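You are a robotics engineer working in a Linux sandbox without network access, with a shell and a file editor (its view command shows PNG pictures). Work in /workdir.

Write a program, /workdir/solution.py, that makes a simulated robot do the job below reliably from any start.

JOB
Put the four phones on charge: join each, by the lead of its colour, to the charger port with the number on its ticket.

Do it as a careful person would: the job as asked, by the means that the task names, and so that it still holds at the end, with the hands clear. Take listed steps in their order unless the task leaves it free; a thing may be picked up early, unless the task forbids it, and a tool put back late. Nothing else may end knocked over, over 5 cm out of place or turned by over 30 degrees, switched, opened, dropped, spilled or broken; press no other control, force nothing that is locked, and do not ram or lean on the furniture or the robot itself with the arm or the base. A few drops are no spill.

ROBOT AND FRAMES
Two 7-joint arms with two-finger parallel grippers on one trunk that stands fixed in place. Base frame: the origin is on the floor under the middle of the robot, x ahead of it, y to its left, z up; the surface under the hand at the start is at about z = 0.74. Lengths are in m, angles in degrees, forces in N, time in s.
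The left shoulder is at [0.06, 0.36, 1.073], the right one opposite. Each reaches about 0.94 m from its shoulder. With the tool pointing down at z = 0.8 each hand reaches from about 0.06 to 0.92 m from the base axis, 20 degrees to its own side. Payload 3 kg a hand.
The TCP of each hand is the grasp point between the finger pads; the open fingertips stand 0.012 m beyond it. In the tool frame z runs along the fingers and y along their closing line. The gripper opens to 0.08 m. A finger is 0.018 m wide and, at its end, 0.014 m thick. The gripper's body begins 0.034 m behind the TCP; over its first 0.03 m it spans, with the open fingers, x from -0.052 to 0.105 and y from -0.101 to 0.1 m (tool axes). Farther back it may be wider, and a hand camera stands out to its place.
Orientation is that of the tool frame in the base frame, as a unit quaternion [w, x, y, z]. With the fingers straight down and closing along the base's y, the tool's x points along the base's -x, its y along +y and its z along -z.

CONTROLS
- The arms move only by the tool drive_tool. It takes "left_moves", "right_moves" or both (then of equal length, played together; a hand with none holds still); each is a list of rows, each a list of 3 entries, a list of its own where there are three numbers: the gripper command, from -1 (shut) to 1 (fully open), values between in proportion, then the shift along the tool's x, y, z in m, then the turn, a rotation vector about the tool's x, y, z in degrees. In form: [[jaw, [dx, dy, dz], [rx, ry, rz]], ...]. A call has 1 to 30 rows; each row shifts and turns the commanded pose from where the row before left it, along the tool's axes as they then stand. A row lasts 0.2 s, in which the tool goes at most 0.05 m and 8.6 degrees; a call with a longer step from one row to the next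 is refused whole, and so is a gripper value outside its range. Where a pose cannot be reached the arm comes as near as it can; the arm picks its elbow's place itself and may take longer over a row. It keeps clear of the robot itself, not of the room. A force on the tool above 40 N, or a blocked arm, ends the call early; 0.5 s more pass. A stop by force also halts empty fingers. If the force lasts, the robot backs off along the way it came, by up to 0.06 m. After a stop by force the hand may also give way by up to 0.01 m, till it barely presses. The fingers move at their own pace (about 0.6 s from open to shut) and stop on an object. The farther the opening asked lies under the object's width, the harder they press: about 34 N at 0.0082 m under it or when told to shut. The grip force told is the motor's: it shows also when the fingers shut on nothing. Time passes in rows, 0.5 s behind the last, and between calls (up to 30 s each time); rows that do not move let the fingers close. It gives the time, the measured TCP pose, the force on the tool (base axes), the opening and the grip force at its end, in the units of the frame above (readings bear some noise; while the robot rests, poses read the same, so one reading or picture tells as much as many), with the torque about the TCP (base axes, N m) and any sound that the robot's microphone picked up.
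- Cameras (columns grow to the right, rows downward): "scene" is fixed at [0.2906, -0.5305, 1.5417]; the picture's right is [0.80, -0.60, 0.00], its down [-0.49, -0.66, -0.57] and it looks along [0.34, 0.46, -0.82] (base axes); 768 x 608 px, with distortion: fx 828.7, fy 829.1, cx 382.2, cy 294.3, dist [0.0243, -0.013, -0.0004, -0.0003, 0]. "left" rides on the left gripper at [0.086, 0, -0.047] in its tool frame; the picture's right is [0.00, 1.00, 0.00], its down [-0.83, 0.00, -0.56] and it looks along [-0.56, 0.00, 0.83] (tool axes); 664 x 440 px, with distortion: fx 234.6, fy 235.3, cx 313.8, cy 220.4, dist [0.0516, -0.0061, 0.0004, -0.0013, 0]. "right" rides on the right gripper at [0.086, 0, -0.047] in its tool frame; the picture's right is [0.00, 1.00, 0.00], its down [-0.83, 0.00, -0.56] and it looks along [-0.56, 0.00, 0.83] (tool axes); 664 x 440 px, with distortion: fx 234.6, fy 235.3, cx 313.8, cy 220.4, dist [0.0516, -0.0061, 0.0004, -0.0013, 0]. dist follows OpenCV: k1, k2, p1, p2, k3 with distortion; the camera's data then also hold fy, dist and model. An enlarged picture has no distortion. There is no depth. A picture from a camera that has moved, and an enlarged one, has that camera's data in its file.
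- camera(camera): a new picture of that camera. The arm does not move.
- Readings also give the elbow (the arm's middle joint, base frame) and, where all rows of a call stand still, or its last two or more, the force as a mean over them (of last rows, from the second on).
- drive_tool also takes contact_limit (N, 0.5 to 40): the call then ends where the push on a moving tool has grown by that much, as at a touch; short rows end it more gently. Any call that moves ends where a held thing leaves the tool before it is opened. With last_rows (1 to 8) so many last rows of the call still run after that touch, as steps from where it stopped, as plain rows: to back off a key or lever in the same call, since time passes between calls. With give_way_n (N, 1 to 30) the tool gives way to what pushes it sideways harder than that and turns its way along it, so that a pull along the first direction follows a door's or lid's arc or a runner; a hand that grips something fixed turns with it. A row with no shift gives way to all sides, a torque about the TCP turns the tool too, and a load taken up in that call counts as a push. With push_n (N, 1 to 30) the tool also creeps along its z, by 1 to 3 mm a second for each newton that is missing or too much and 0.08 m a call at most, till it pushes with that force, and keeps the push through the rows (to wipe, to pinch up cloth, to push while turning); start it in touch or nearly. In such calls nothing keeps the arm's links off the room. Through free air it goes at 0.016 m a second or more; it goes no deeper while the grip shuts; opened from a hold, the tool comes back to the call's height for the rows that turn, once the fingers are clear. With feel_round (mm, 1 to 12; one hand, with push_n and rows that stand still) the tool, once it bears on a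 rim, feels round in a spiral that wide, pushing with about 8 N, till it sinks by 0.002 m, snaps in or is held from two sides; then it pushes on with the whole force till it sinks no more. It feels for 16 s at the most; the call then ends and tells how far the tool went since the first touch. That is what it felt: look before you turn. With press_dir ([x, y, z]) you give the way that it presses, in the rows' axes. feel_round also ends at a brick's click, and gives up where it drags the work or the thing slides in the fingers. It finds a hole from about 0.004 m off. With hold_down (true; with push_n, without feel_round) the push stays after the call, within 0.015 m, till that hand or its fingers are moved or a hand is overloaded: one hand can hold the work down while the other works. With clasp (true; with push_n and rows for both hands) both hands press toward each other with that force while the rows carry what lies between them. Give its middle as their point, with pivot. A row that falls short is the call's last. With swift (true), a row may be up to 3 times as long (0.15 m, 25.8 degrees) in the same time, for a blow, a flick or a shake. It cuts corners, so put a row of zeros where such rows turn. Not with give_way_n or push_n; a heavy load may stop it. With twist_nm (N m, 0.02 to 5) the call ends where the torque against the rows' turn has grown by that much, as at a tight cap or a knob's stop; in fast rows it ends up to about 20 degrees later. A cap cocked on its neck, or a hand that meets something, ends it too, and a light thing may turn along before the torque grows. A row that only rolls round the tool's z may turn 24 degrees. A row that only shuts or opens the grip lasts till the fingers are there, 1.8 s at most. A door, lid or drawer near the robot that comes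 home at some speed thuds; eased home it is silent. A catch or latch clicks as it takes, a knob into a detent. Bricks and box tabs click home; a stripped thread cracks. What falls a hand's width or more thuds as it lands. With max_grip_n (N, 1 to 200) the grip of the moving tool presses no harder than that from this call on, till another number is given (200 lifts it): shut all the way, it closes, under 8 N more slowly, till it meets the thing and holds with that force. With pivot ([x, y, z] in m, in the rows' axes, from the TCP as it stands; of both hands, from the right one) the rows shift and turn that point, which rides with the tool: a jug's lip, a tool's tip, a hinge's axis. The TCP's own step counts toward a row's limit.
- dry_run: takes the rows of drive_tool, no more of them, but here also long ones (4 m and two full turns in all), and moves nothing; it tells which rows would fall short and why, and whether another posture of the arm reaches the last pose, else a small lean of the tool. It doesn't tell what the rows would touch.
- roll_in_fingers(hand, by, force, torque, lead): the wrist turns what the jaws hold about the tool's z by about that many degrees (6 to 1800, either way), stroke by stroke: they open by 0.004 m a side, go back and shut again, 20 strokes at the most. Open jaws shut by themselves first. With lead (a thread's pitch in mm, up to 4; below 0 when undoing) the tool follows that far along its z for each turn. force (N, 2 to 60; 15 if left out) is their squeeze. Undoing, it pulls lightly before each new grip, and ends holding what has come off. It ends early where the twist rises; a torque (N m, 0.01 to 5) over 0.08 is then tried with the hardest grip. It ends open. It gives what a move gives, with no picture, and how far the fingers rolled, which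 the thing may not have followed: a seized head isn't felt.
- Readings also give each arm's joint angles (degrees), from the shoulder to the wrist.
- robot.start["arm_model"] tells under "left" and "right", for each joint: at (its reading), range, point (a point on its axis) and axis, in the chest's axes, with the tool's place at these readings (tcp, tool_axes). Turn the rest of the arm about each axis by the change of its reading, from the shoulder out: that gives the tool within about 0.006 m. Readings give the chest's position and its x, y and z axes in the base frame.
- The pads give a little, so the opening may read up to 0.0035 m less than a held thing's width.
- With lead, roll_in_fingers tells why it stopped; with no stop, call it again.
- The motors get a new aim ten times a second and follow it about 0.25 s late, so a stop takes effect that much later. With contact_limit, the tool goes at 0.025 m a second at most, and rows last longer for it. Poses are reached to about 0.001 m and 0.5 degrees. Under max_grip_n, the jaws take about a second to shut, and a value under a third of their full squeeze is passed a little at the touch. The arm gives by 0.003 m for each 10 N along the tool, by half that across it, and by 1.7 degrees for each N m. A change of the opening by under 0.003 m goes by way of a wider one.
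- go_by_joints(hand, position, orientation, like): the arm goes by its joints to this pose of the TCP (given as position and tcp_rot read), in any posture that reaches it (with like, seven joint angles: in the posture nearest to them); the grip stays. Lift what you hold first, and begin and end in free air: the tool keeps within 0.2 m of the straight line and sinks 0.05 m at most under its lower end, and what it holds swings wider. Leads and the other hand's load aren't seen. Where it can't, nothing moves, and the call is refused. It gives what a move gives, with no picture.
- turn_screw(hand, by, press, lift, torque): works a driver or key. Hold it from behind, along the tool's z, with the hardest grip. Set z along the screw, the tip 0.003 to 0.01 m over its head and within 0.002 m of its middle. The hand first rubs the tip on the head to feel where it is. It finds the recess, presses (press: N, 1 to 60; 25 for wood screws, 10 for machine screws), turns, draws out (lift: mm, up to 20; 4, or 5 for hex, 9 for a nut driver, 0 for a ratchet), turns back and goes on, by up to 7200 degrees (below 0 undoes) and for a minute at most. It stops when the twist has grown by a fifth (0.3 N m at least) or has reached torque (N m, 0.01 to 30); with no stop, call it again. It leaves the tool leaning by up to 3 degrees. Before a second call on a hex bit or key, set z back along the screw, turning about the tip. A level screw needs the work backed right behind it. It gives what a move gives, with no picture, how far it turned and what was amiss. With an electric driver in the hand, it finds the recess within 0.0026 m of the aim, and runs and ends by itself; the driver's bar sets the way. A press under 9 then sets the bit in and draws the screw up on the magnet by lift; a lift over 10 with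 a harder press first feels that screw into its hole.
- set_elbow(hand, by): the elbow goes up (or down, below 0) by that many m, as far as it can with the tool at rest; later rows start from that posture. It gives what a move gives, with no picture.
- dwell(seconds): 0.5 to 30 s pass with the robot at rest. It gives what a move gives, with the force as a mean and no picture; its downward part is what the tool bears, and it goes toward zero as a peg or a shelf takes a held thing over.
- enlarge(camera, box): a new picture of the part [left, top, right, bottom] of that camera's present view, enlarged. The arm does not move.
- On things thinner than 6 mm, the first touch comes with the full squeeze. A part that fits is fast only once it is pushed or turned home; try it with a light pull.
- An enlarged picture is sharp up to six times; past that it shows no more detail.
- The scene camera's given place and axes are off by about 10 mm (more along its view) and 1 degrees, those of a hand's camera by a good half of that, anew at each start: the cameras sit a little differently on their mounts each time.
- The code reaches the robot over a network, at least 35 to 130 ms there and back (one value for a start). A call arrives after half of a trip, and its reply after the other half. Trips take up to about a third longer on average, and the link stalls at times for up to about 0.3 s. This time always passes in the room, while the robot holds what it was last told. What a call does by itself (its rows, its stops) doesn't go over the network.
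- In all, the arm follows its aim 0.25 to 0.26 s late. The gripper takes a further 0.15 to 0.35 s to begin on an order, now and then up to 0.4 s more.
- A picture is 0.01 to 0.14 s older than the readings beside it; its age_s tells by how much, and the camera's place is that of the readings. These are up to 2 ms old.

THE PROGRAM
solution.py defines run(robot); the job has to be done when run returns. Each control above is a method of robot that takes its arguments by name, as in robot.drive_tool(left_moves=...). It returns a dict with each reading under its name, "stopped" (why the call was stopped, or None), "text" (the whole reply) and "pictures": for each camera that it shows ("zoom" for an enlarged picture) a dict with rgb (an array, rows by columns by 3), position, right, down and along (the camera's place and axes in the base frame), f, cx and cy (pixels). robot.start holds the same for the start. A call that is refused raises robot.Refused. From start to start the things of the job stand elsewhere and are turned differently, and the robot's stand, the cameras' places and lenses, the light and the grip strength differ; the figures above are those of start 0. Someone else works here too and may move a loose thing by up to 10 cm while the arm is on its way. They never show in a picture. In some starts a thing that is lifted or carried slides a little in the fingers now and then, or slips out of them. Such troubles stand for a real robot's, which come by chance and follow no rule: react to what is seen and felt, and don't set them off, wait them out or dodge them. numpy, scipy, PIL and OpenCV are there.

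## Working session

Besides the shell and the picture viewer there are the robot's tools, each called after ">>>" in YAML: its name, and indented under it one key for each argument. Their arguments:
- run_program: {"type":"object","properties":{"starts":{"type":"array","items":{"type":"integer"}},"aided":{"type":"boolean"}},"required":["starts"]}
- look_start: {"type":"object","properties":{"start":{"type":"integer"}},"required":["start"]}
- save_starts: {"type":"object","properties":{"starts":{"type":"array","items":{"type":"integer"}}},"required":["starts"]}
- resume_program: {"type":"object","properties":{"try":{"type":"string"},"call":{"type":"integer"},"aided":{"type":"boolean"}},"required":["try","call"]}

Start 0 reads:
clock: 0.0
left_position: [0.5691, 0.2083, 1.032]
left_tcp_rot: [0.0, 0.0, 1.0, 0.0]
left_force: [0.5, 0.9, 1.2]
left_wrist_torque: [0.01, 0.01, 0.02]
left_grip_width: 0.0799
left_gripper_force: 0.0
left_joint angles: [10.0, -0.4, 6.6, 125.1, 0.1, 55.3, 16.5]
left_elbow: [0.1375, 0.3375, 1.3909]
right_position: [0.5908, -0.2418, 1.0952]
right_tcp_rot: [0.0, 0.0, 1.0, 0.0]
right_force: [-0.1, 0.5, 0.8]
right_wrist_torque: [-0.01, -0.02, -0.06]
right_grip_width: 0.0801
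right_gripper_force: 0.1
right_joint angles: [7.8, -1.7, 4.8, 116.9, 0.1, 64.8, 12.5]
right_elbow: [0.1324, -0.3424, 1.3943]
chest position: [0.0001, -0.0, 1.0728]
chest axes: [[1.0, -0.0004, 0.0], [0.0004, 1.0, 0.0], [0.0, 0.0, 1.0]]
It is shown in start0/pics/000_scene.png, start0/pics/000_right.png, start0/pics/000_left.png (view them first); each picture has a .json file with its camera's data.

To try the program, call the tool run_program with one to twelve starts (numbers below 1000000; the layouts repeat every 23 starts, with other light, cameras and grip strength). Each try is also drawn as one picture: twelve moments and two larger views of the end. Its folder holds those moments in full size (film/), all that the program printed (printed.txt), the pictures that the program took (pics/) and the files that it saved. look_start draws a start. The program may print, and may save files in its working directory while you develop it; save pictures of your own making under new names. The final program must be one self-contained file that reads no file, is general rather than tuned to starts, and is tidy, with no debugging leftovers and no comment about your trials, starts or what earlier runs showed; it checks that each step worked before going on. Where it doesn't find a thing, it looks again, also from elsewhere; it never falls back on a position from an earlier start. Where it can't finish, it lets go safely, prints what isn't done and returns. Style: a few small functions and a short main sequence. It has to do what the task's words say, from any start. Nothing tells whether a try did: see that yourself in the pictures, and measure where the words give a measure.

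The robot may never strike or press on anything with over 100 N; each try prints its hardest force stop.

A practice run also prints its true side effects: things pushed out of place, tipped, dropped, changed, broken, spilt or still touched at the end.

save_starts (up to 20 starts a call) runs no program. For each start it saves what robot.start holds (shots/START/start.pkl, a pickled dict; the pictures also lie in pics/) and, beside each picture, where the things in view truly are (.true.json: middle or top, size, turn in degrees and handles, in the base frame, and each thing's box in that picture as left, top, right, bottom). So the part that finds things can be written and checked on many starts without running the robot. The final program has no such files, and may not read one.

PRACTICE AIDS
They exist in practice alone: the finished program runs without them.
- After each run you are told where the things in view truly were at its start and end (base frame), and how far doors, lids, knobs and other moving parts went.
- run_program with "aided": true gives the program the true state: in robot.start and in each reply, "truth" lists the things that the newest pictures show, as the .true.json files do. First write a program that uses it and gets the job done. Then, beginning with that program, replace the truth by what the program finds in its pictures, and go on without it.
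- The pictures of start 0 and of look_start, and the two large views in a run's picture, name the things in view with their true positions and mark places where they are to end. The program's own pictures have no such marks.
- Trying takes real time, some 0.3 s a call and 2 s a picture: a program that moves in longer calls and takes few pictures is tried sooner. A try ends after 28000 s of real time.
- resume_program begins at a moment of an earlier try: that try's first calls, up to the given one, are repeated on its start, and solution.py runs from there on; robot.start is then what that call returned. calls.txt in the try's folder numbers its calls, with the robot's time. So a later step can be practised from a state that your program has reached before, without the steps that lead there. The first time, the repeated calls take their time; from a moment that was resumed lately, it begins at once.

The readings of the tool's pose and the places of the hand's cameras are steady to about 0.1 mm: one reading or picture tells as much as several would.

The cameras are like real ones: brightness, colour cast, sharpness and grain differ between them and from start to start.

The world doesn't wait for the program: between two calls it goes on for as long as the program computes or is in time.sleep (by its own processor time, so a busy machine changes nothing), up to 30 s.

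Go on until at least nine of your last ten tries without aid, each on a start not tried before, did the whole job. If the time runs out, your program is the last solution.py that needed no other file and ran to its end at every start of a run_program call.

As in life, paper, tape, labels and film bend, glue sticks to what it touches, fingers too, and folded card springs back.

```bash
cd /workdir; ls -laR . | head -50; cat start0/pics/*.json; nproc; free -g; python3 -V; pip list 2>/dev/null
```

```text
.:
total 16
drwxr-xr-x  4 agent agent 4096 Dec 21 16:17 .
drwxr-xr-x 22 root  root  4096 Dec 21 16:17 ..
drwxr-xr-x  2 agent agent 4096 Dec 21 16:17 pics
drwxr-xr-x  3 agent agent 4096 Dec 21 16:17 start0

./pics:
total 8
drwxr-xr-x 2 agent agent 4096 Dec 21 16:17 .
drwxr-xr-x 4 agent agent 4096 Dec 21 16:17 ..

./start0:
total 12
drwxr-xr-x 3 agent agent 4096 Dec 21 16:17 .
drwxr-xr-x 4 agent agent 4096 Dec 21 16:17 ..
drwxr-xr-x 2 agent agent 4096 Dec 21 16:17 pics

./start0/pics:
total 1368
drwxr-xr-x 2 agent agent   4096 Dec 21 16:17 .
drwxr-xr-x 3 agent agent   4096 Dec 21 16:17 ..
-rw-r--r-- 1 agent agent    276 Jan  1  1970 000_left.json
-rw-r--r-- 1 agent agent 379244 Jan  1  1970 000_left.png
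-rw-r--r-- 1 agent agent    274 Jan  1  1970 000_right.json
-rw-r--r-- 1 agent agent 392155 Jan  1  1970 000_right.png
-rw-r--r-- 1 agent agent    277 Jan  1  1970 000_scene.json
-rw-r--r-- 1 agent agent 604178 Jan  1  1970 000_scene.png
{"position": [0.4835, 0.2084, 1.0801], "right": [0.0004, 1.0, -0.0006], "down": [0.8267, -0.0001, 0.5627], "along": [0.5627, -0.0007, -0.8267], "f": 234.6, "cx": 313.8, "cy": 220.4, "fy": 235.3, "dist": [0.0516, -0.0061, 0.0004, -0.0013, 0], "model": "radial", "age_s": 0.019}{"position": [0.505, -0.2415, 1.1424], "right": [0.0005, 1.0, -0.0009], "down": [0.8266, 0.0001, 0.5628], "along": [0.5628, -0.001, -0.8266], "f": 234.6, "cx": 313.8, "cy": 220.4, "fy": 235.3, "dist": [0.0516, -0.0061, 0.0004, -0.0013, 0], "model": "radial", "age_s": 0.017}{"position": [0.2906, -0.5305, 1.5417], "right": [0.7993, -0.6009, 0.0], "down": [-0.493, -0.6557, -0.5718], "along": [0.3436, 0.4571, -0.8204], "f": 828.7, "cx": 382.2, "cy": 294.3, "fy": 829.1, "dist": [0.0243, -0.013, -0.0004, -0.0003, 0], "model": "radial", "age_s": 0.049}2
               total        used        free      shared  buff/cache   available
Mem:               3           0           3           0           0           3
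Swap:              0           0           0
Python 3.13.15
```

View /workdir/start0/pics/000_scene.png

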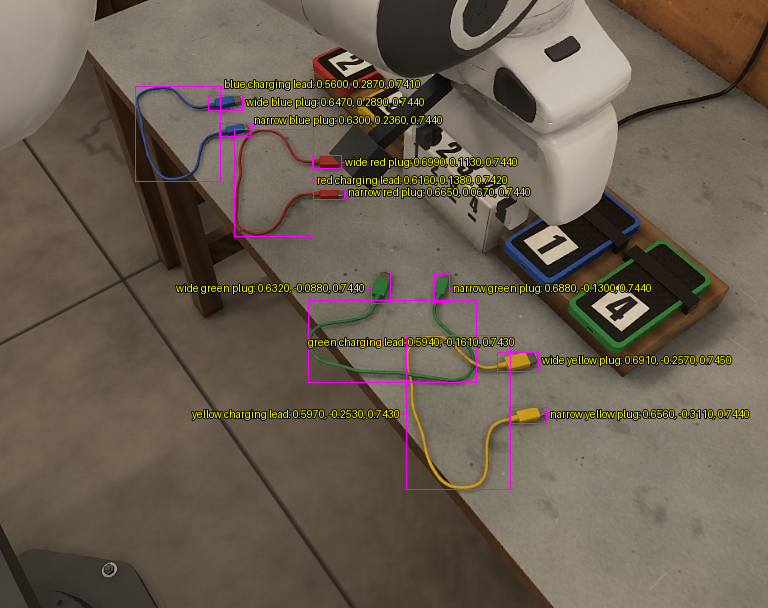

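View /workdir/start0/pics/000_right.png

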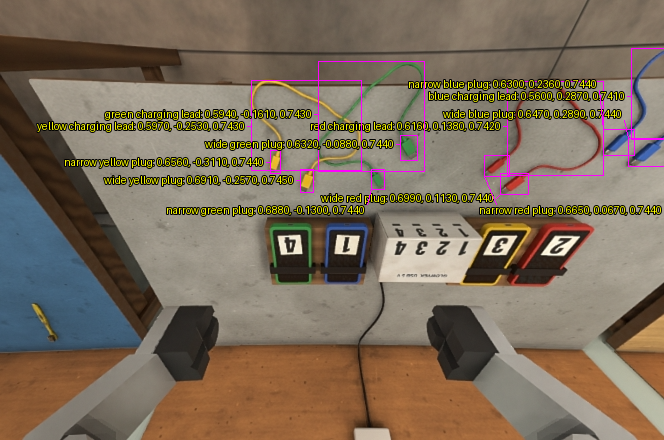

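View /workdir/start0/pics/000_left.png

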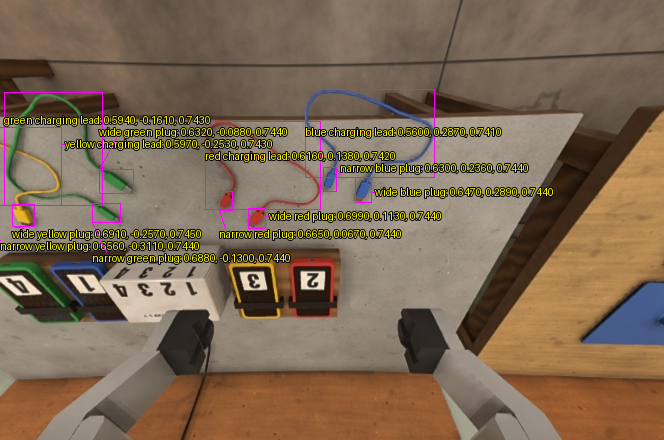

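>>> save_starts:
  starts: [0,1,2,3,4,5,6,7,8,9,10,11]

```text
shots/0: start.pkl, pics/000_scene.true.json, pics/000_right.true.json, pics/000_left.true.json
shots/1: start.pkl, pics/000_scene.true.json, pics/000_right.true.json, pics/000_left.true.json
shots/2: start.pkl, pics/000_scene.true.json, pics/000_right.true.json, pics/000_left.true.json
shots/3: start.pkl, pics/000_scene.true.json, pics/000_right.true.json, pics/000_left.true.json
shots/4: start.pkl, pics/000_scene.true.json, pics/000_right.true.json, pics/000_left.true.json
shots/5: start.pkl, pics/000_scene.true.json, pics/000_right.true.json, pics/000_left.true.json
shots/6: start.pkl, pics/000_scene.true.json, pics/000_right.true.json, pics/000_left.true.json
shots/7: start.pkl, pics/000_scene.true.json, pics/000_right.true.json, pics/000_left.true.json
shots/8: start.pkl, pics/000_scene.true.json, pics/000_right.true.json, pics/000_left.true.json
shots/9: start.pkl, pics/000_scene.true.json, pics/000_right.true.json, pics/000_left.true.json
shots/10: start.pkl, pics/000_scene.true.json, pics/000_right.true.json, pics/000_left.true.json
shots/11: start.pkl, pics/000_scene.true.json, pics/000_right.true.json, pics/000_left.true.json
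```

>>> look_start:
  start: 1

```text
clock: 0.0
left_position: [0.635, 0.1945, 1.0449]
left_tcp_rot: [0.0, 0.0, 1.0, 0.0]
left_force: [0.1, -1.0, 0.1]
left_wrist_torque: [0.03, 0.01, 0.0]
left_grip_width: 0.0799
left_gripper_force: 0.1
left_joint angles: [10.7, 10.0, 5.6, 109.7, -1.1, 60.4, 16.8]
left_elbow: [0.1914, 0.324, 1.3702]
right_position: [0.5787, -0.2804, 1.1008]
right_tcp_rot: [0.0, 0.0, 1.0, 0.0]
right_force: [-0.1, 0.0, 0.8]
right_wrist_torque: [-0.01, 0.03, -0.04]
right_grip_width: 0.0801
right_gripper_force: 0.0
right_joint angles: [5.5, -5.2, 3.1, 120.1, 0.3, 65.1, 8.5]
right_elbow: [0.115, -0.3515, 1.397]
chest position: [-0.0, 0.0001, 1.073]
chest axes: [[1.0, 0.0, 0.0], [0.0, 1.0, 0.0], [0.0, 0.0, 1.0]]
pictures: runs/002_start1/pics/000_scene.png, runs/002_start1/pics/000_right.png, runs/002_start1/pics/000_left.png
```

```bash
cd /workdir; cat shots/0/pics/000_right.true.json; echo; python3 -c "
import pickle
s=pickle.load(open('shots/0/start.pkl','rb'))
for k,v in s.items():
    if k=='pictures':
        for c,p in v.items(): print(c,{a:(b if a!='rgb' else b.shape) for a,b in p.items()})
    else: print(k,repr(v))
"; python3 -c "
import cv2,scipy,numpy,PIL;print(cv2.__version__,scipy.__version__,numpy.__version__,PIL.__version__)"; python3 -c "import matplotlib"; which gcc
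```

```text
{"time_s": 0.0, "things": [{"name": "red charging lead", "centre": [0.616, 0.138, 0.742], "corners": [[0.581, 0.062, 0.742], [0.675, 0.194, 0.742], [0.643, 0.218, 0.742], [0.548, 0.088, 0.742]], "top_z": 0.744, "box": [507, 81, 603, 175]}, {"name": "wide red plug", "centre": [0.699, 0.113, 0.744], "size": [0.016, 0.008, 0.044], "yaw": -126.0, "tilt": 90, "foot_top_z": [0.74, 0.748], "box": [500, 173, 528, 194]}, {"name": "narrow red plug", "centre": [0.665, 0.067, 0.744], "size": [0.012, 0.008, 0.04], "yaw": -126.0, "tilt": 90, "foot_top_z": [0.74, 0.748], "box": [484, 155, 509, 176]}, {"name": "yellow charging lead", "centre": [0.597, -0.253, 0.743], "corners": [[0.57, -0.337, 0.742], [0.673, -0.25, 0.746], [0.612, -0.17, 0.742], [0.54, -0.316, 0.742]], "top_z": 0.746, "box": [251, 80, 361, 170]}, {"name": "wide yellow plug", "centre": [0.691, -0.257, 0.745], "size": [0.016, 0.008, 0.044], "yaw": -111.0, "tilt": 87, "foot_top_z": [0.74, 0.75], "box": [300, 169, 313, 192]}, {"name": "narrow yellow plug", "centre": [0.656, -0.311, 0.744], "size": [0.012, 0.008, 0.04], "yaw": -113.0, "tilt": 90, "foot_top_z": [0.74, 0.748], "box": [270, 150, 280, 173]}, {"name": "blue charging lead", "centre": [0.56, 0.287, 0.741], "corners": [[0.551, 0.204, 0.742], [0.6, 0.361, 0.742], [0.56, 0.373, 0.742], [0.516, 0.215, 0.739]], "top_z": 0.744, "box": [631, 48, 670, 139]}, {"name": "wide blue plug", "centre": [0.647, 0.289, 0.744], "size": [0.016, 0.008, 0.044], "yaw": -107.0, "tilt": 90, "foot_top_z": [0.74, 0.748], "box": [628, 138, 664, 166]}, {"name": "narrow blue plug", "centre": [0.63, 0.236, 0.744], "size": [0.012, 0.008, 0.04], "yaw": -107.0, "tilt": 90, "foot_top_z": [0.74, 0.748], "box": [603, 129, 634, 155]}, {"name": "green charging lead", "centre": [0.594, -0.161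, 0.743], "corners": [[0.635, -0.237, 0.742], [0.672, -0.141, 0.744], [0.54, -0.089, 0.742], [0.519, -0.116, 0.741]], "top_z": 0.745, "box": [318, 61, 424, 171]}, {"name": "wide green plug", "centre": [0.632, -0.088, 0.744], "size": [0.016, 0.008, 0.044], "yaw": -53.0, "tilt": 90, "foot_top_z": [0.74, 0.748], "box": [400, 135, 417, 160]}, {"name": "narrow green plug", "centre": [0.688, -0.13, 0.744], "size": [0.012, 0.008, 0.04], "yaw": -56.0, "tilt": 90, "foot_top_z": [0.74, 0.748], "box": [371, 169, 384, 189]}]}
stopped None
text 'clock: 0.0\nleft_position: [0.5691, 0.2083, 1.032]\nleft_tcp_rot: [0.0, 0.0, 1.0, 0.0]\nleft_force: [0.5, 0.9, 1.2]\nleft_wrist_torque: [0.01, 0.01, 0.02]\nleft_grip_width: 0.0799\nleft_gripper_force: 0.0\nleft_joint angles: [10.0, -0.4, 6.6, 125.1, 0.1, 55.3, 16.5]\nleft_elbow: [0.1375, 0.3375, 1.3909]\nright_position: [0.5908, -0.2418, 1.0952]\nright_tcp_rot: [0.0, 0.0, 1.0, 0.0]\nright_force: [-0.1, 0.5, 0.8]\nright_wrist_torque: [-0.01, -0.02, -0.06]\nright_grip_width: 0.0801\nright_gripper_force: 0.1\nright_joint angles: [7.8, -1.7, 4.8, 116.9, 0.1, 64.8, 12.5]\nright_elbow: [0.1324, -0.3424, 1.3943]\nchest position: [0.0001, -0.0, 1.0728]\nchest axes: [[1.0, -0.0004, 0.0], [0.0004, 1.0, 0.0], [0.0, 0.0, 1.0]]'
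clock 0.0
left_position [0.5691, 0.2083, 1.032]
left_tcp_rot [0.0, 0.0, 1.0, 0.0]
left_force [0.5, 0.9, 1.2]
left_wrist_torque [0.01, 0.01, 0.02]
left_grip_width 0.0799
left_gripper_force 0.0
left_joint angles [10.0, -0.4, 6.6, 125.1, 0.1, 55.3, 16.5]
left_elbow [0.1375, 0.3375, 1.3909]
right_position [0.5908, -0.2418, 1.0952]
right_tcp_rot [0.0, 0.0, 1.0, 0.0]
right_force [-0.1, 0.5, 0.8]
right_wrist_torque [-0.01, -0.02, -0.06]
right_grip_width 0.0801
right_gripper_force 0.1
right_joint angles [7.8, -1.7, 4.8, 116.9, 0.1, 64.8, 12.5]
right_elbow [0.1324, -0.3424, 1.3943]
chest position [0.0001, -0.0, 1.0728]
chest axes [[1.0, -0.0004, 0.0], [0.0004, 1.0, 0.0], [0.0, 0.0, 1.0]]
scene {'position': array([ 0.2906, -0.5305,  1.5417]), 'right': array([ 0.7993, -0.6009,  0.    ]), 'down': array([-0.493 , -0.6557, -0.5718]), 'along': array([ 0.3436,  0.4571, -0.8204]), 'f': 828.7, 'cx': 382.2, 'cy': 294.3, 'fy': 829.1, 'dist': array([ 0.0243, -0.013 , -0.0004, -0.0003,  0.    ]), 'model': 'radial', 'age_s': 0.049, 'rgb': (608, 768, 3)}
right {'position': array([ 0.505 , -0.2415,  1.1424]), 'right': array([ 5.e-04,  1.e+00, -9.e-04]), 'down': array([8.266e-01, 1.000e-04, 5.628e-01]), 'along': array([ 0.5628, -0.001 , -0.8266]), 'f': 234.6, 'cx': 313.8, 'cy': 220.4, 'fy': 235.3, 'dist': array([ 0.0516, -0.0061,  0.0004, -0.0013,  0.    ]), 'model': 'radial', 'age_s': 0.017, 'rgb': (440, 664, 3)}
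left {'position': array([0.4835, 0.2084, 1.0801]), 'right': array([ 4.e-04,  1.e+00, -6.e-04]), 'down': array([ 8.267e-01, -1.000e-04,  5.627e-01]), 'along': array([ 5.627e-01, -7.000e-04, -8.267e-01]), 'f': 234.6, 'cx': 313.8, 'cy': 220.4, 'fy': 235.3, 'dist': array([ 0.0516, -0.0061,  0.0004, -0.0013,  0.    ]), 'model': 'radial', 'age_s': 0.019, 'rgb': (440, 664, 3)}
arm_model {'left': {'at': [9.98, -0.43, 6.57, 125.09, 0.06, 55.33, 16.5], 'range': [[-164.0, 164.0], [-99.0, 99.0], [-164.0, 164.0], [6.0, 174.0], [-164.0, 164.0], [-33.0, 179.0], [-209.0, 119.0]], 'point': [[0.06, 0.36, 0.0], [0.06, 0.36, 0.0], [0.0576, 0.3604, 0.316], [0.1367, 0.3369, 0.3166], [0.4845, 0.2337, 0.1661], [0.4845, 0.2337, 0.1661], [0.5689, 0.2087, 0.0591]], 'axis': [[0.0, 0.0, -1.0], [0.1734, 0.9849, 0.0], [0.0075, -0.0013, -1.0], [0.2849, 0.9586, 0.0009], [-0.7886, 0.2339, 0.5687], [0.2844, 0.9587, 0.0], [-0.0001, 0.0, 1.0]], 'slides': [False, False, False, False, False, False, False], 'tcp': [0.5689, 0.2087, -0.0409], 'tool_axes': [[-1.0, 0.0004, -0.0001], [0.0004, 1.0, 0.0], [0.0001, 0.0, -1.0]]}, 'right': {'at': [7.78, -1.66, 4.75, 116.85, 0.15, 64.8, 12.49], 'range': [[-164.0, 164.0], [-99.0, 99.0], [-164.0, 164.0], [6.0, 174.0], [-164.0, 164.0], [-33.0, 179.0], [-209.0, 119.0]], 'point': [[0.06, -0.36, 0.0], [0.06, -0.36, 0.0], [0.0509, -0.3612, 0.3159], [0.1314, -0.3433, 0.3182], [0.505, -0.2605, 0.2294], [0.505, -0.2605, 0.2294], [0.5909, -0.2415, 0.1224]], 'axis': [[0.0, 0.0, 1.0], [-0.1354, 0.9908, 0.0], [-0.0286, -0.0039, 0.9996], [-0.217, 0.9762, -0.0024], [0.8835, 0.1953, -0.4258], [-0.2159, 0.9764, 0.0], [0.0, -0.0001, -1.0]], 'slides': [False, False, False, False, False, False, False], 'tcp': [0.5909, -0.2415, 0.0224], 'tool_axes': [[-1.0, 0.0004, 0.0], [0.0004, 1.0, -0.0001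], [0.0, -0.0001, -1.0]]}}
4.12.0 1.16.1 2.3.5 12.3.0Traceback (most recent call last):
  File "<string>", line 1, in <module>
    import matplotlib
ModuleNotFoundError: No module named 'matplotlib'
which: no gcc in (/usr/local/sbin:/usr/local/bin:/usr/sbin:/usr/bin:/sbin:/bin)
```

>>> save_starts:
  starts: [12,13,14,15,16,17,18,19,20,21,22]

```text
shots/12: start.pkl, pics/000_scene.true.json, pics/000_right.true.json, pics/000_left.true.json
shots/13: start.pkl, pics/000_scene.true.json, pics/000_right.true.json, pics/000_left.true.json
shots/14: start.pkl, pics/000_scene.true.json, pics/000_right.true.json, pics/000_left.true.json
shots/15: start.pkl, pics/000_scene.true.json, pics/000_right.true.json, pics/000_left.true.json
shots/16: start.pkl, pics/000_scene.true.json, pics/000_right.true.json, pics/000_left.true.json
shots/17: start.pkl, pics/000_scene.true.json, pics/000_right.true.json, pics/000_left.true.json
shots/18: start.pkl, pics/000_scene.true.json, pics/000_right.true.json, pics/000_left.true.json
shots/19: start.pkl, pics/000_scene.true.json, pics/000_right.true.json, pics/000_left.true.json
shots/20: start.pkl, pics/000_scene.true.json, pics/000_right.true.json, pics/000_left.true.json
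shots/21: start.pkl, pics/000_scene.true.json, pics/000_right.true.json, pics/000_left.true.json
shots/22: start.pkl, pics/000_scene.true.json, pics/000_right.true.json, pics/000_left.true.json
```

View /workdir/runs/002_start1/pics/000_scene.png

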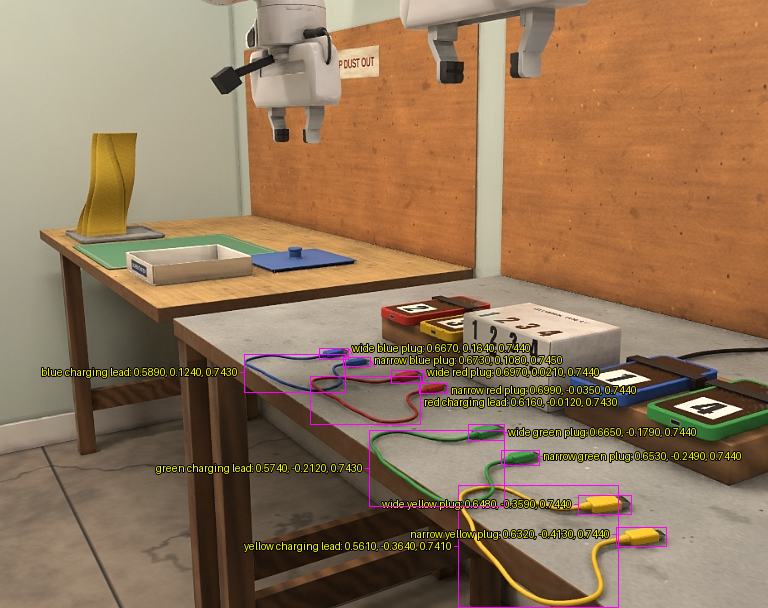

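```bash
cd /workdir; mkdir -p dev; cat > dev/mont.py <<'E'
import pickle,numpy as np,cv2,json
for name,rng in (('a',range(0,8)),('b',range(8,16)),('c',range(16,23))):
    rows=[]
    for i in rng:
        s=pickle.load(open(f'shots/{i}/start.pkl','rb'))
        ims=[cv2.resize(s['pictures'][c]['rgb'][:,:,::-1],(450,298),interpolation=cv2.INTER_AREA) for c in('right','scene')]
        r=np.hstack(ims).copy(); cv2.putText(r,str(i),(5,25),0,0.9,(0,255,255),2)
        rows.append(r)
    if len(rows)%2: rows.append(rows[0]*0)
    cv2.imwrite(f'dev/m_{name}.png',np.vstack([np.hstack(rows[j:j+2]) for j in range(0,len(rows),2)]))
for i in range(23):
    T={}
    for c in('scene','left','right'):
        for t in json.load(open(f'shots/{i}/pics/000_{c}.true.json'))['things']: T[t['name']]=t
    s=pickle.load(open(f'shots/{i}/start.pkl','rb'))
    print(i,s['left_position'],s['right_position'],s['pictures']['scene']['position'],s['pictures']['left']['rgb'].shape,s['pictures']['left']['f'],s['pictures']['right']['f'])
    print('    ',' | '.join(f"{k.replace(' plug','')} {t['centre'][0]:.2f} {t['centre'][1]:.2f} {t['centre'][2]:.3f} {t['yaw']+90:.0f} {t['tilt']}" for k,t in T.items() if 'plug' in k), [k for k in T if 'plug' not in k and 'lead' not in k])
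E
python3 dev/mont.py
```

```text
0 [0.5691, 0.2083, 1.032] [0.5908, -0.2418, 1.0952] [ 0.2906 -0.5305  1.5417] (440, 664, 3) 234.6 234.6
     wide red 0.70 0.11 0.744 -36 90 | narrow red 0.67 0.07 0.744 -36 90 | wide yellow 0.69 -0.26 0.745 -21 87 | narrow yellow 0.66 -0.31 0.744 -23 90 | wide blue 0.65 0.29 0.744 -17 90 | narrow blue 0.63 0.24 0.744 -17 90 | wide green 0.63 -0.09 0.744 37 90 | narrow green 0.69 -0.13 0.744 34 90 []
1 [0.635, 0.1945, 1.0449] [0.5787, -0.2804, 1.1008] [ 0.169  -0.8052  1.0664] (440, 664, 3) 234.6 234.6
     wide red 0.70 0.02 0.744 3 90 | narrow red 0.70 -0.04 0.744 3 90 | wide yellow 0.65 -0.36 0.744 -17 90 | narrow yellow 0.63 -0.41 0.744 -16 90 | wide blue 0.67 0.16 0.744 7 90 | narrow blue 0.67 0.11 0.745 7 87 | wide green 0.67 -0.18 0.744 4 90 | narrow green 0.65 -0.25 0.744 -5 90 []
2 [0.5236, 0.217, 1.113] [0.4745, -0.2052, 1.0255] [0.6657 0.288  1.7477] (440, 664, 3) 234.6 234.6
     wide red 0.70 0.06 0.744 -10 90 | narrow red 0.69 0.01 0.744 -10 90 | wide yellow 0.80 -0.39 0.744 -23 90 | narrow yellow 0.78 -0.44 0.744 -23 90 | wide blue 0.72 0.30 0.744 12 90 | narrow blue 0.73 0.24 0.744 12 90 | wide green 0.68 -0.07 0.744 22 90 | narrow green 0.70 -0.12 0.744 22 90 []
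3 [0.5425, 0.2438, 1.0322] [0.6381, -0.2646, 1.0453] [ 0.7484 -0.0428  1.8225] (440, 664, 3) 234.6 234.6
     wide red 0.68 0.02 0.744 -36 90 | narrow red 0.65 -0.02 0.744 -36 90 | wide yellow 0.76 -0.39 0.744 31 90 | narrow yellow 0.79 -0.44 0.744 31 90 | wide blue 0.72 0.28 0.744 -9 90 | narrow blue 0.71 0.23 0.744 -9 90 | wide green 0.69 -0.10 0.744 18 90 | narrow green 0.71 -0.15 0.744 18 90 []
4 [0.5366, 0.1815, 1.1149] [0.5939, -0.2341, 1.0411] [ 0.706  -0.0129  1.81  ] (440, 664, 3) 234.6 234.6
     wide red 0.66 0.13 0.744 18 90 | narrow red 0.69 0.08 0.744 19 90 | wide yellow 0.75 -0.34 0.744 35 90 | narrow yellow 0.78 -0.38 0.744 35 90 | wide blue 0.77 0.30 0.744 -24 90 | narrow blue 0.75 0.25 0.744 -24 90 | wide green 0.66 -0.07 0.744 -38 90 | narrow green 0.62 -0.12 0.744 -37 90 []
5 [0.5815, 0.1678, 1.0734] [0.5889, -0.2715, 1.0672] [ 0.1735 -0.7413  1.1554] (440, 664, 3) 234.6 234.6
     wide red 0.67 0.03 0.744 -15 90 | narrow red 0.66 -0.03 0.744 -15 90 | wide yellow 0.73 -0.27 0.744 13 90 | narrow yellow 0.74 -0.32 0.744 13 90 | wide blue 0.80 0.34 0.744 -33 90 | narrow blue 0.77 0.29 0.744 -33 90 | wide green 0.70 -0.09 0.744 -18 90 | narrow green 0.68 -0.14 0.744 -18 90 []
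6 [0.5542, 0.1942, 1.077] [0.5639, -0.3806, 1.0164] [ 0.0124 -0.6617  1.1048] (440, 664, 3) 234.6 234.6
     wide red 0.63 -0.01 0.744 24 90 | narrow red 0.66 -0.06 0.744 24 90 | wide yellow 0.73 -0.28 0.744 -37 90 | narrow yellow 0.69 -0.32 0.744 -37 90 | wide blue 0.71 0.25 0.744 -15 90 | narrow blue 0.70 0.20 0.744 -15 90 | wide green 0.71 -0.15 0.744 -31 90 | narrow green 0.68 -0.20 0.744 -31 89 []
7 [0.5017, 0.1667, 1.1084] [0.6263, -0.2534, 1.054] [ 0.1676 -0.6979  1.2276] (440, 664, 3) 234.6 234.6
     wide red 0.71 0.01 0.744 9 90 | narrow red 0.72 -0.04 0.744 9 90 | wide yellow 0.74 -0.22 0.744 5 90 | narrow yellow 0.75 -0.28 0.744 5 90 | wide blue 0.64 0.23 0.744 7 90 | narrow blue 0.65 0.18 0.744 7 90 | wide green 0.69 -0.09 0.745 -30 88 | narrow green 0.66 -0.14 0.744 -31 90 []
8 [0.6407, 0.2072, 1.0188] [0.4712, -0.264, 1.0326] [0.1508 0.6235 1.2856] (440, 664, 3) 234.6 234.6
     wide red 0.69 0.04 0.744 19 90 | narrow red 0.71 -0.02 0.744 19 90 | wide yellow 0.83 -0.36 0.744 -3 90 | narrow yellow 0.83 -0.42 0.744 -3 90 | wide blue 0.70 0.26 0.744 20 90 | narrow blue 0.72 0.21 0.744 20 90 | wide green 0.62 -0.13 0.744 35 90 | narrow green 0.66 -0.17 0.744 35 90 []
9 [0.5713, 0.2098, 1.0519] [0.533, -0.2531, 1.0928] [ 0.5788 -0.8858  1.1321] (440, 664, 3) 234.6 234.6
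     wide red 0.71 0.07 0.744 -37 90 | narrow red 0.68 0.03 0.744 -36 90 | wide yellow 0.68 -0.31 0.745 -22 88 | narrow yellow 0.65 -0.35 0.744 -28 90 | wide blue 0.66 0.28 0.744 17 90 | narrow blue 0.65 0.21 0.744 11 90 | wide green 0.71 -0.19 0.744 4 90 | narrow green 0.72 -0.24 0.744 4 90 []
10 [0.5247, 0.1303, 1.1112] [0.5338, -0.2746, 1.0207] [ 0.2685 -0.7813  1.1533] (440, 664, 3) 234.6 234.6
     wide red 0.67 0.07 0.744 -29 90 | narrow red 0.64 0.02 0.744 -29 90 | wide yellow 0.69 -0.29 0.748 -18 92 | narrow yellow 0.66 -0.33 0.744 -19 90 | wide blue 0.61 0.24 0.744 30 90 | narrow blue 0.64 0.19 0.744 28 88 | wide green 0.74 -0.18 0.744 5 90 | narrow green 0.75 -0.24 0.744 5 90 []
11 [0.6545, 0.21, 1.1151] [0.6374, -0.2583, 1.1077] [0.5414 0.7782 1.1963] (440, 664, 3) 234.6 234.6
     wide red 0.67 0.13 0.745 32 89 | narrow red 0.70 0.08 0.744 32 90 | wide yellow 0.67 -0.35 0.744 37 90 | narrow yellow 0.71 -0.39 0.744 37 90 | wide blue 0.67 0.24 0.744 3 90 | narrow blue 0.67 0.18 0.744 2 90 | wide green 0.67 -0.12 0.744 -23 90 | narrow green 0.65 -0.17 0.744 -23 90 []
12 [0.5327, 0.2006, 1.0128] [0.6182, -0.2682, 1.022] [0.6038 0.157  1.8057] (440, 664, 3) 234.6 234.6
     wide red 0.64 0.04 0.744 -38 90 | narrow red 0.60 -0.01 0.744 -38 89 | wide yellow 0.82 -0.41 0.744 -13 90 | narrow yellow 0.81 -0.46 0.744 -13 90 | wide blue 0.69 0.22 0.744 0 90 | narrow blue 0.68 0.15 0.744 2 90 | wide green 0.64 -0.08 0.744 26 90 | narrow green 0.66 -0.13 0.744 26 90 []
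13 [0.5975, 0.1892, 1.0313] [0.5664, -0.2636, 1.1074] [ 0.2823 -0.6585  1.4112] (440, 664, 3) 234.6 234.6
     wide red 0.68 0.10 0.744 37 90 | narrow red 0.71 0.06 0.744 37 90 | wide yellow 0.63 -0.26 0.744 -2 90 | narrow yellow 0.63 -0.32 0.744 -2 90 | wide blue 0.69 0.21 0.744 6 90 | narrow blue 0.69 0.15 0.744 6 90 | wide green 0.68 -0.02 0.744 3 90 | narrow green 0.69 -0.08 0.744 3 90 []
14 [0.5331, 0.0993, 1.0445] [0.5242, -0.2586, 1.0339] [ 0.6244 -0.4342  1.7947] (440, 664, 3) 234.6 234.6
     wide red 0.71 0.09 0.744 7 90 | narrow red 0.72 0.03 0.744 7 90 | wide yellow 0.85 -0.43 0.744 -16 90 | narrow yellow 0.83 -0.49 0.744 -16 90 | wide blue 0.69 0.31 0.744 -3 90 | narrow blue 0.69 0.26 0.744 -3 90 | wide green 0.68 -0.06 0.744 14 90 | narrow green 0.70 -0.12 0.744 15 90 []
15 [0.5606, 0.1622, 1.0809] [0.4462, -0.2587, 1.1037] [ 0.3683 -0.9441  1.1058] (440, 664, 3) 234.6 234.6
     wide red 0.68 0.03 0.744 -17 90 | narrow red 0.67 -0.02 0.744 -17 90 | wide yellow 0.74 -0.42 0.744 6 90 | narrow yellow 0.75 -0.47 0.744 6 90 | wide blue 0.71 0.22 0.744 -28 90 | narrow blue 0.69 0.17 0.744 -28 90 | wide green 0.70 -0.22 0.744 3 90 | narrow green 0.70 -0.27 0.744 3 90 []
16 [0.6075, 0.2171, 1.0528] [0.5289, -0.224, 1.1183] [ 0.7389 -0.0075  1.8025] (440, 664, 3) 234.6 234.6
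     wide red 0.64 0.07 0.744 21 90 | narrow red 0.67 0.02 0.745 23 87 | wide yellow 0.71 -0.35 0.744 -36 90 | narrow yellow 0.68 -0.40 0.744 -36 90 | wide blue 0.70 0.27 0.744 4 90 | narrow blue 0.70 0.21 0.744 4 90 | wide green 0.71 -0.10 0.744 -30 90 | narrow green 0.69 -0.14 0.744 -31 90 []
17 [0.6563, 0.1936, 1.1159] [0.5219, -0.3232, 1.0851] [0.1873 0.6132 1.2301] (440, 664, 3) 234.6 234.6
     wide red 0.68 0.08 0.744 17 90 | narrow red 0.70 0.03 0.744 16 90 | wide yellow 0.68 -0.42 0.744 -14 90 | narrow yellow 0.67 -0.47 0.744 -14 90 | wide blue 0.73 0.21 0.744 -24 90 | narrow blue 0.70 0.16 0.744 -24 90 | wide green 0.68 -0.12 0.744 -9 90 | narrow green 0.67 -0.17 0.744 -9 90 []
18 [0.5204, 0.1724, 1.1036] [0.5919, -0.2513, 1.0631] [ 0.2481 -0.5924  1.4829] (440, 664, 3) 234.6 234.6
     wide red 0.69 0.15 0.744 18 90 | narrow red 0.71 0.09 0.744 18 90 | wide yellow 0.62 -0.28 0.744 9 90 | narrow yellow 0.63 -0.33 0.744 9 90 | wide blue 0.79 0.35 0.744 8 90 | narrow blue 0.80 0.30 0.744 8 90 | wide green 0.66 -0.08 0.744 2 90 | narrow green 0.66 -0.13 0.744 2 90 []
19 [0.4811, 0.064, 1.0462] [0.4553, -0.3113, 1.0829] [ 0.15   -0.8066  1.1344] (440, 664, 3) 234.6 234.6
     wide red 0.66 -0.02 0.744 17 90 | narrow red 0.67 -0.07 0.744 17 90 | wide yellow 0.72 -0.39 0.744 -32 90 | narrow yellow 0.69 -0.44 0.744 -32 90 | wide blue 0.61 0.23 0.744 38 90 | narrow blue 0.64 0.18 0.744 38 90 | wide green 0.70 -0.25 0.744 -34 90 | narrow green 0.67 -0.30 0.744 -34 90 []
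20 [0.4783, 0.2014, 1.1118] [0.61, -0.291, 1.0746] [0.2357 0.7115 1.094 ] (440, 664, 3) 234.6 234.6
     wide red 0.72 0.11 0.744 32 90 | narrow red 0.75 0.06 0.744 33 90 | wide yellow 0.78 -0.39 0.744 -28 90 | narrow yellow 0.75 -0.44 0.744 -28 90 | wide blue 0.59 0.28 0.744 33 90 | narrow blue 0.62 0.23 0.744 33 90 | wide green 0.71 0.02 0.744 8 90 | narrow green 0.72 -0.04 0.744 8 90 []
21 [0.671, 0.1869, 1.1205] [0.5787, -0.238, 1.0402] [0.2037 0.5742 1.3756] (440, 664, 3) 234.6 234.6
     wide red 0.73 0.17 0.744 -1 90 | narrow red 0.73 0.12 0.744 -1 90 | wide yellow 0.61 -0.31 0.745 24 93 | narrow yellow 0.64 -0.36 0.744 25 90 | wide blue 0.70 0.29 0.744 -14 90 | narrow blue 0.69 0.24 0.745 -15 88 | wide green 0.71 -0.19 0.744 15 90 | narrow green 0.73 -0.25 0.744 15 90 []
22 [0.4744, 0.2694, 1.0251] [0.5225, -0.1893, 1.0746] [0.3571 0.8379 1.0968] (440, 664, 3) 234.6 234.6
     wide red 0.68 0.12 0.744 31 90 | narrow red 0.71 0.07 0.744 30 90 | wide yellow 0.67 -0.25 0.744 -26 90 | narrow yellow 0.64 -0.30 0.744 -26 90 | wide blue 0.63 0.35 0.744 39 90 | narrow blue 0.66 0.30 0.744 39 90 | wide green 0.72 -0.02 0.745 -6 88 | narrow green 0.71 -0.07 0.744 -8 90 []
```

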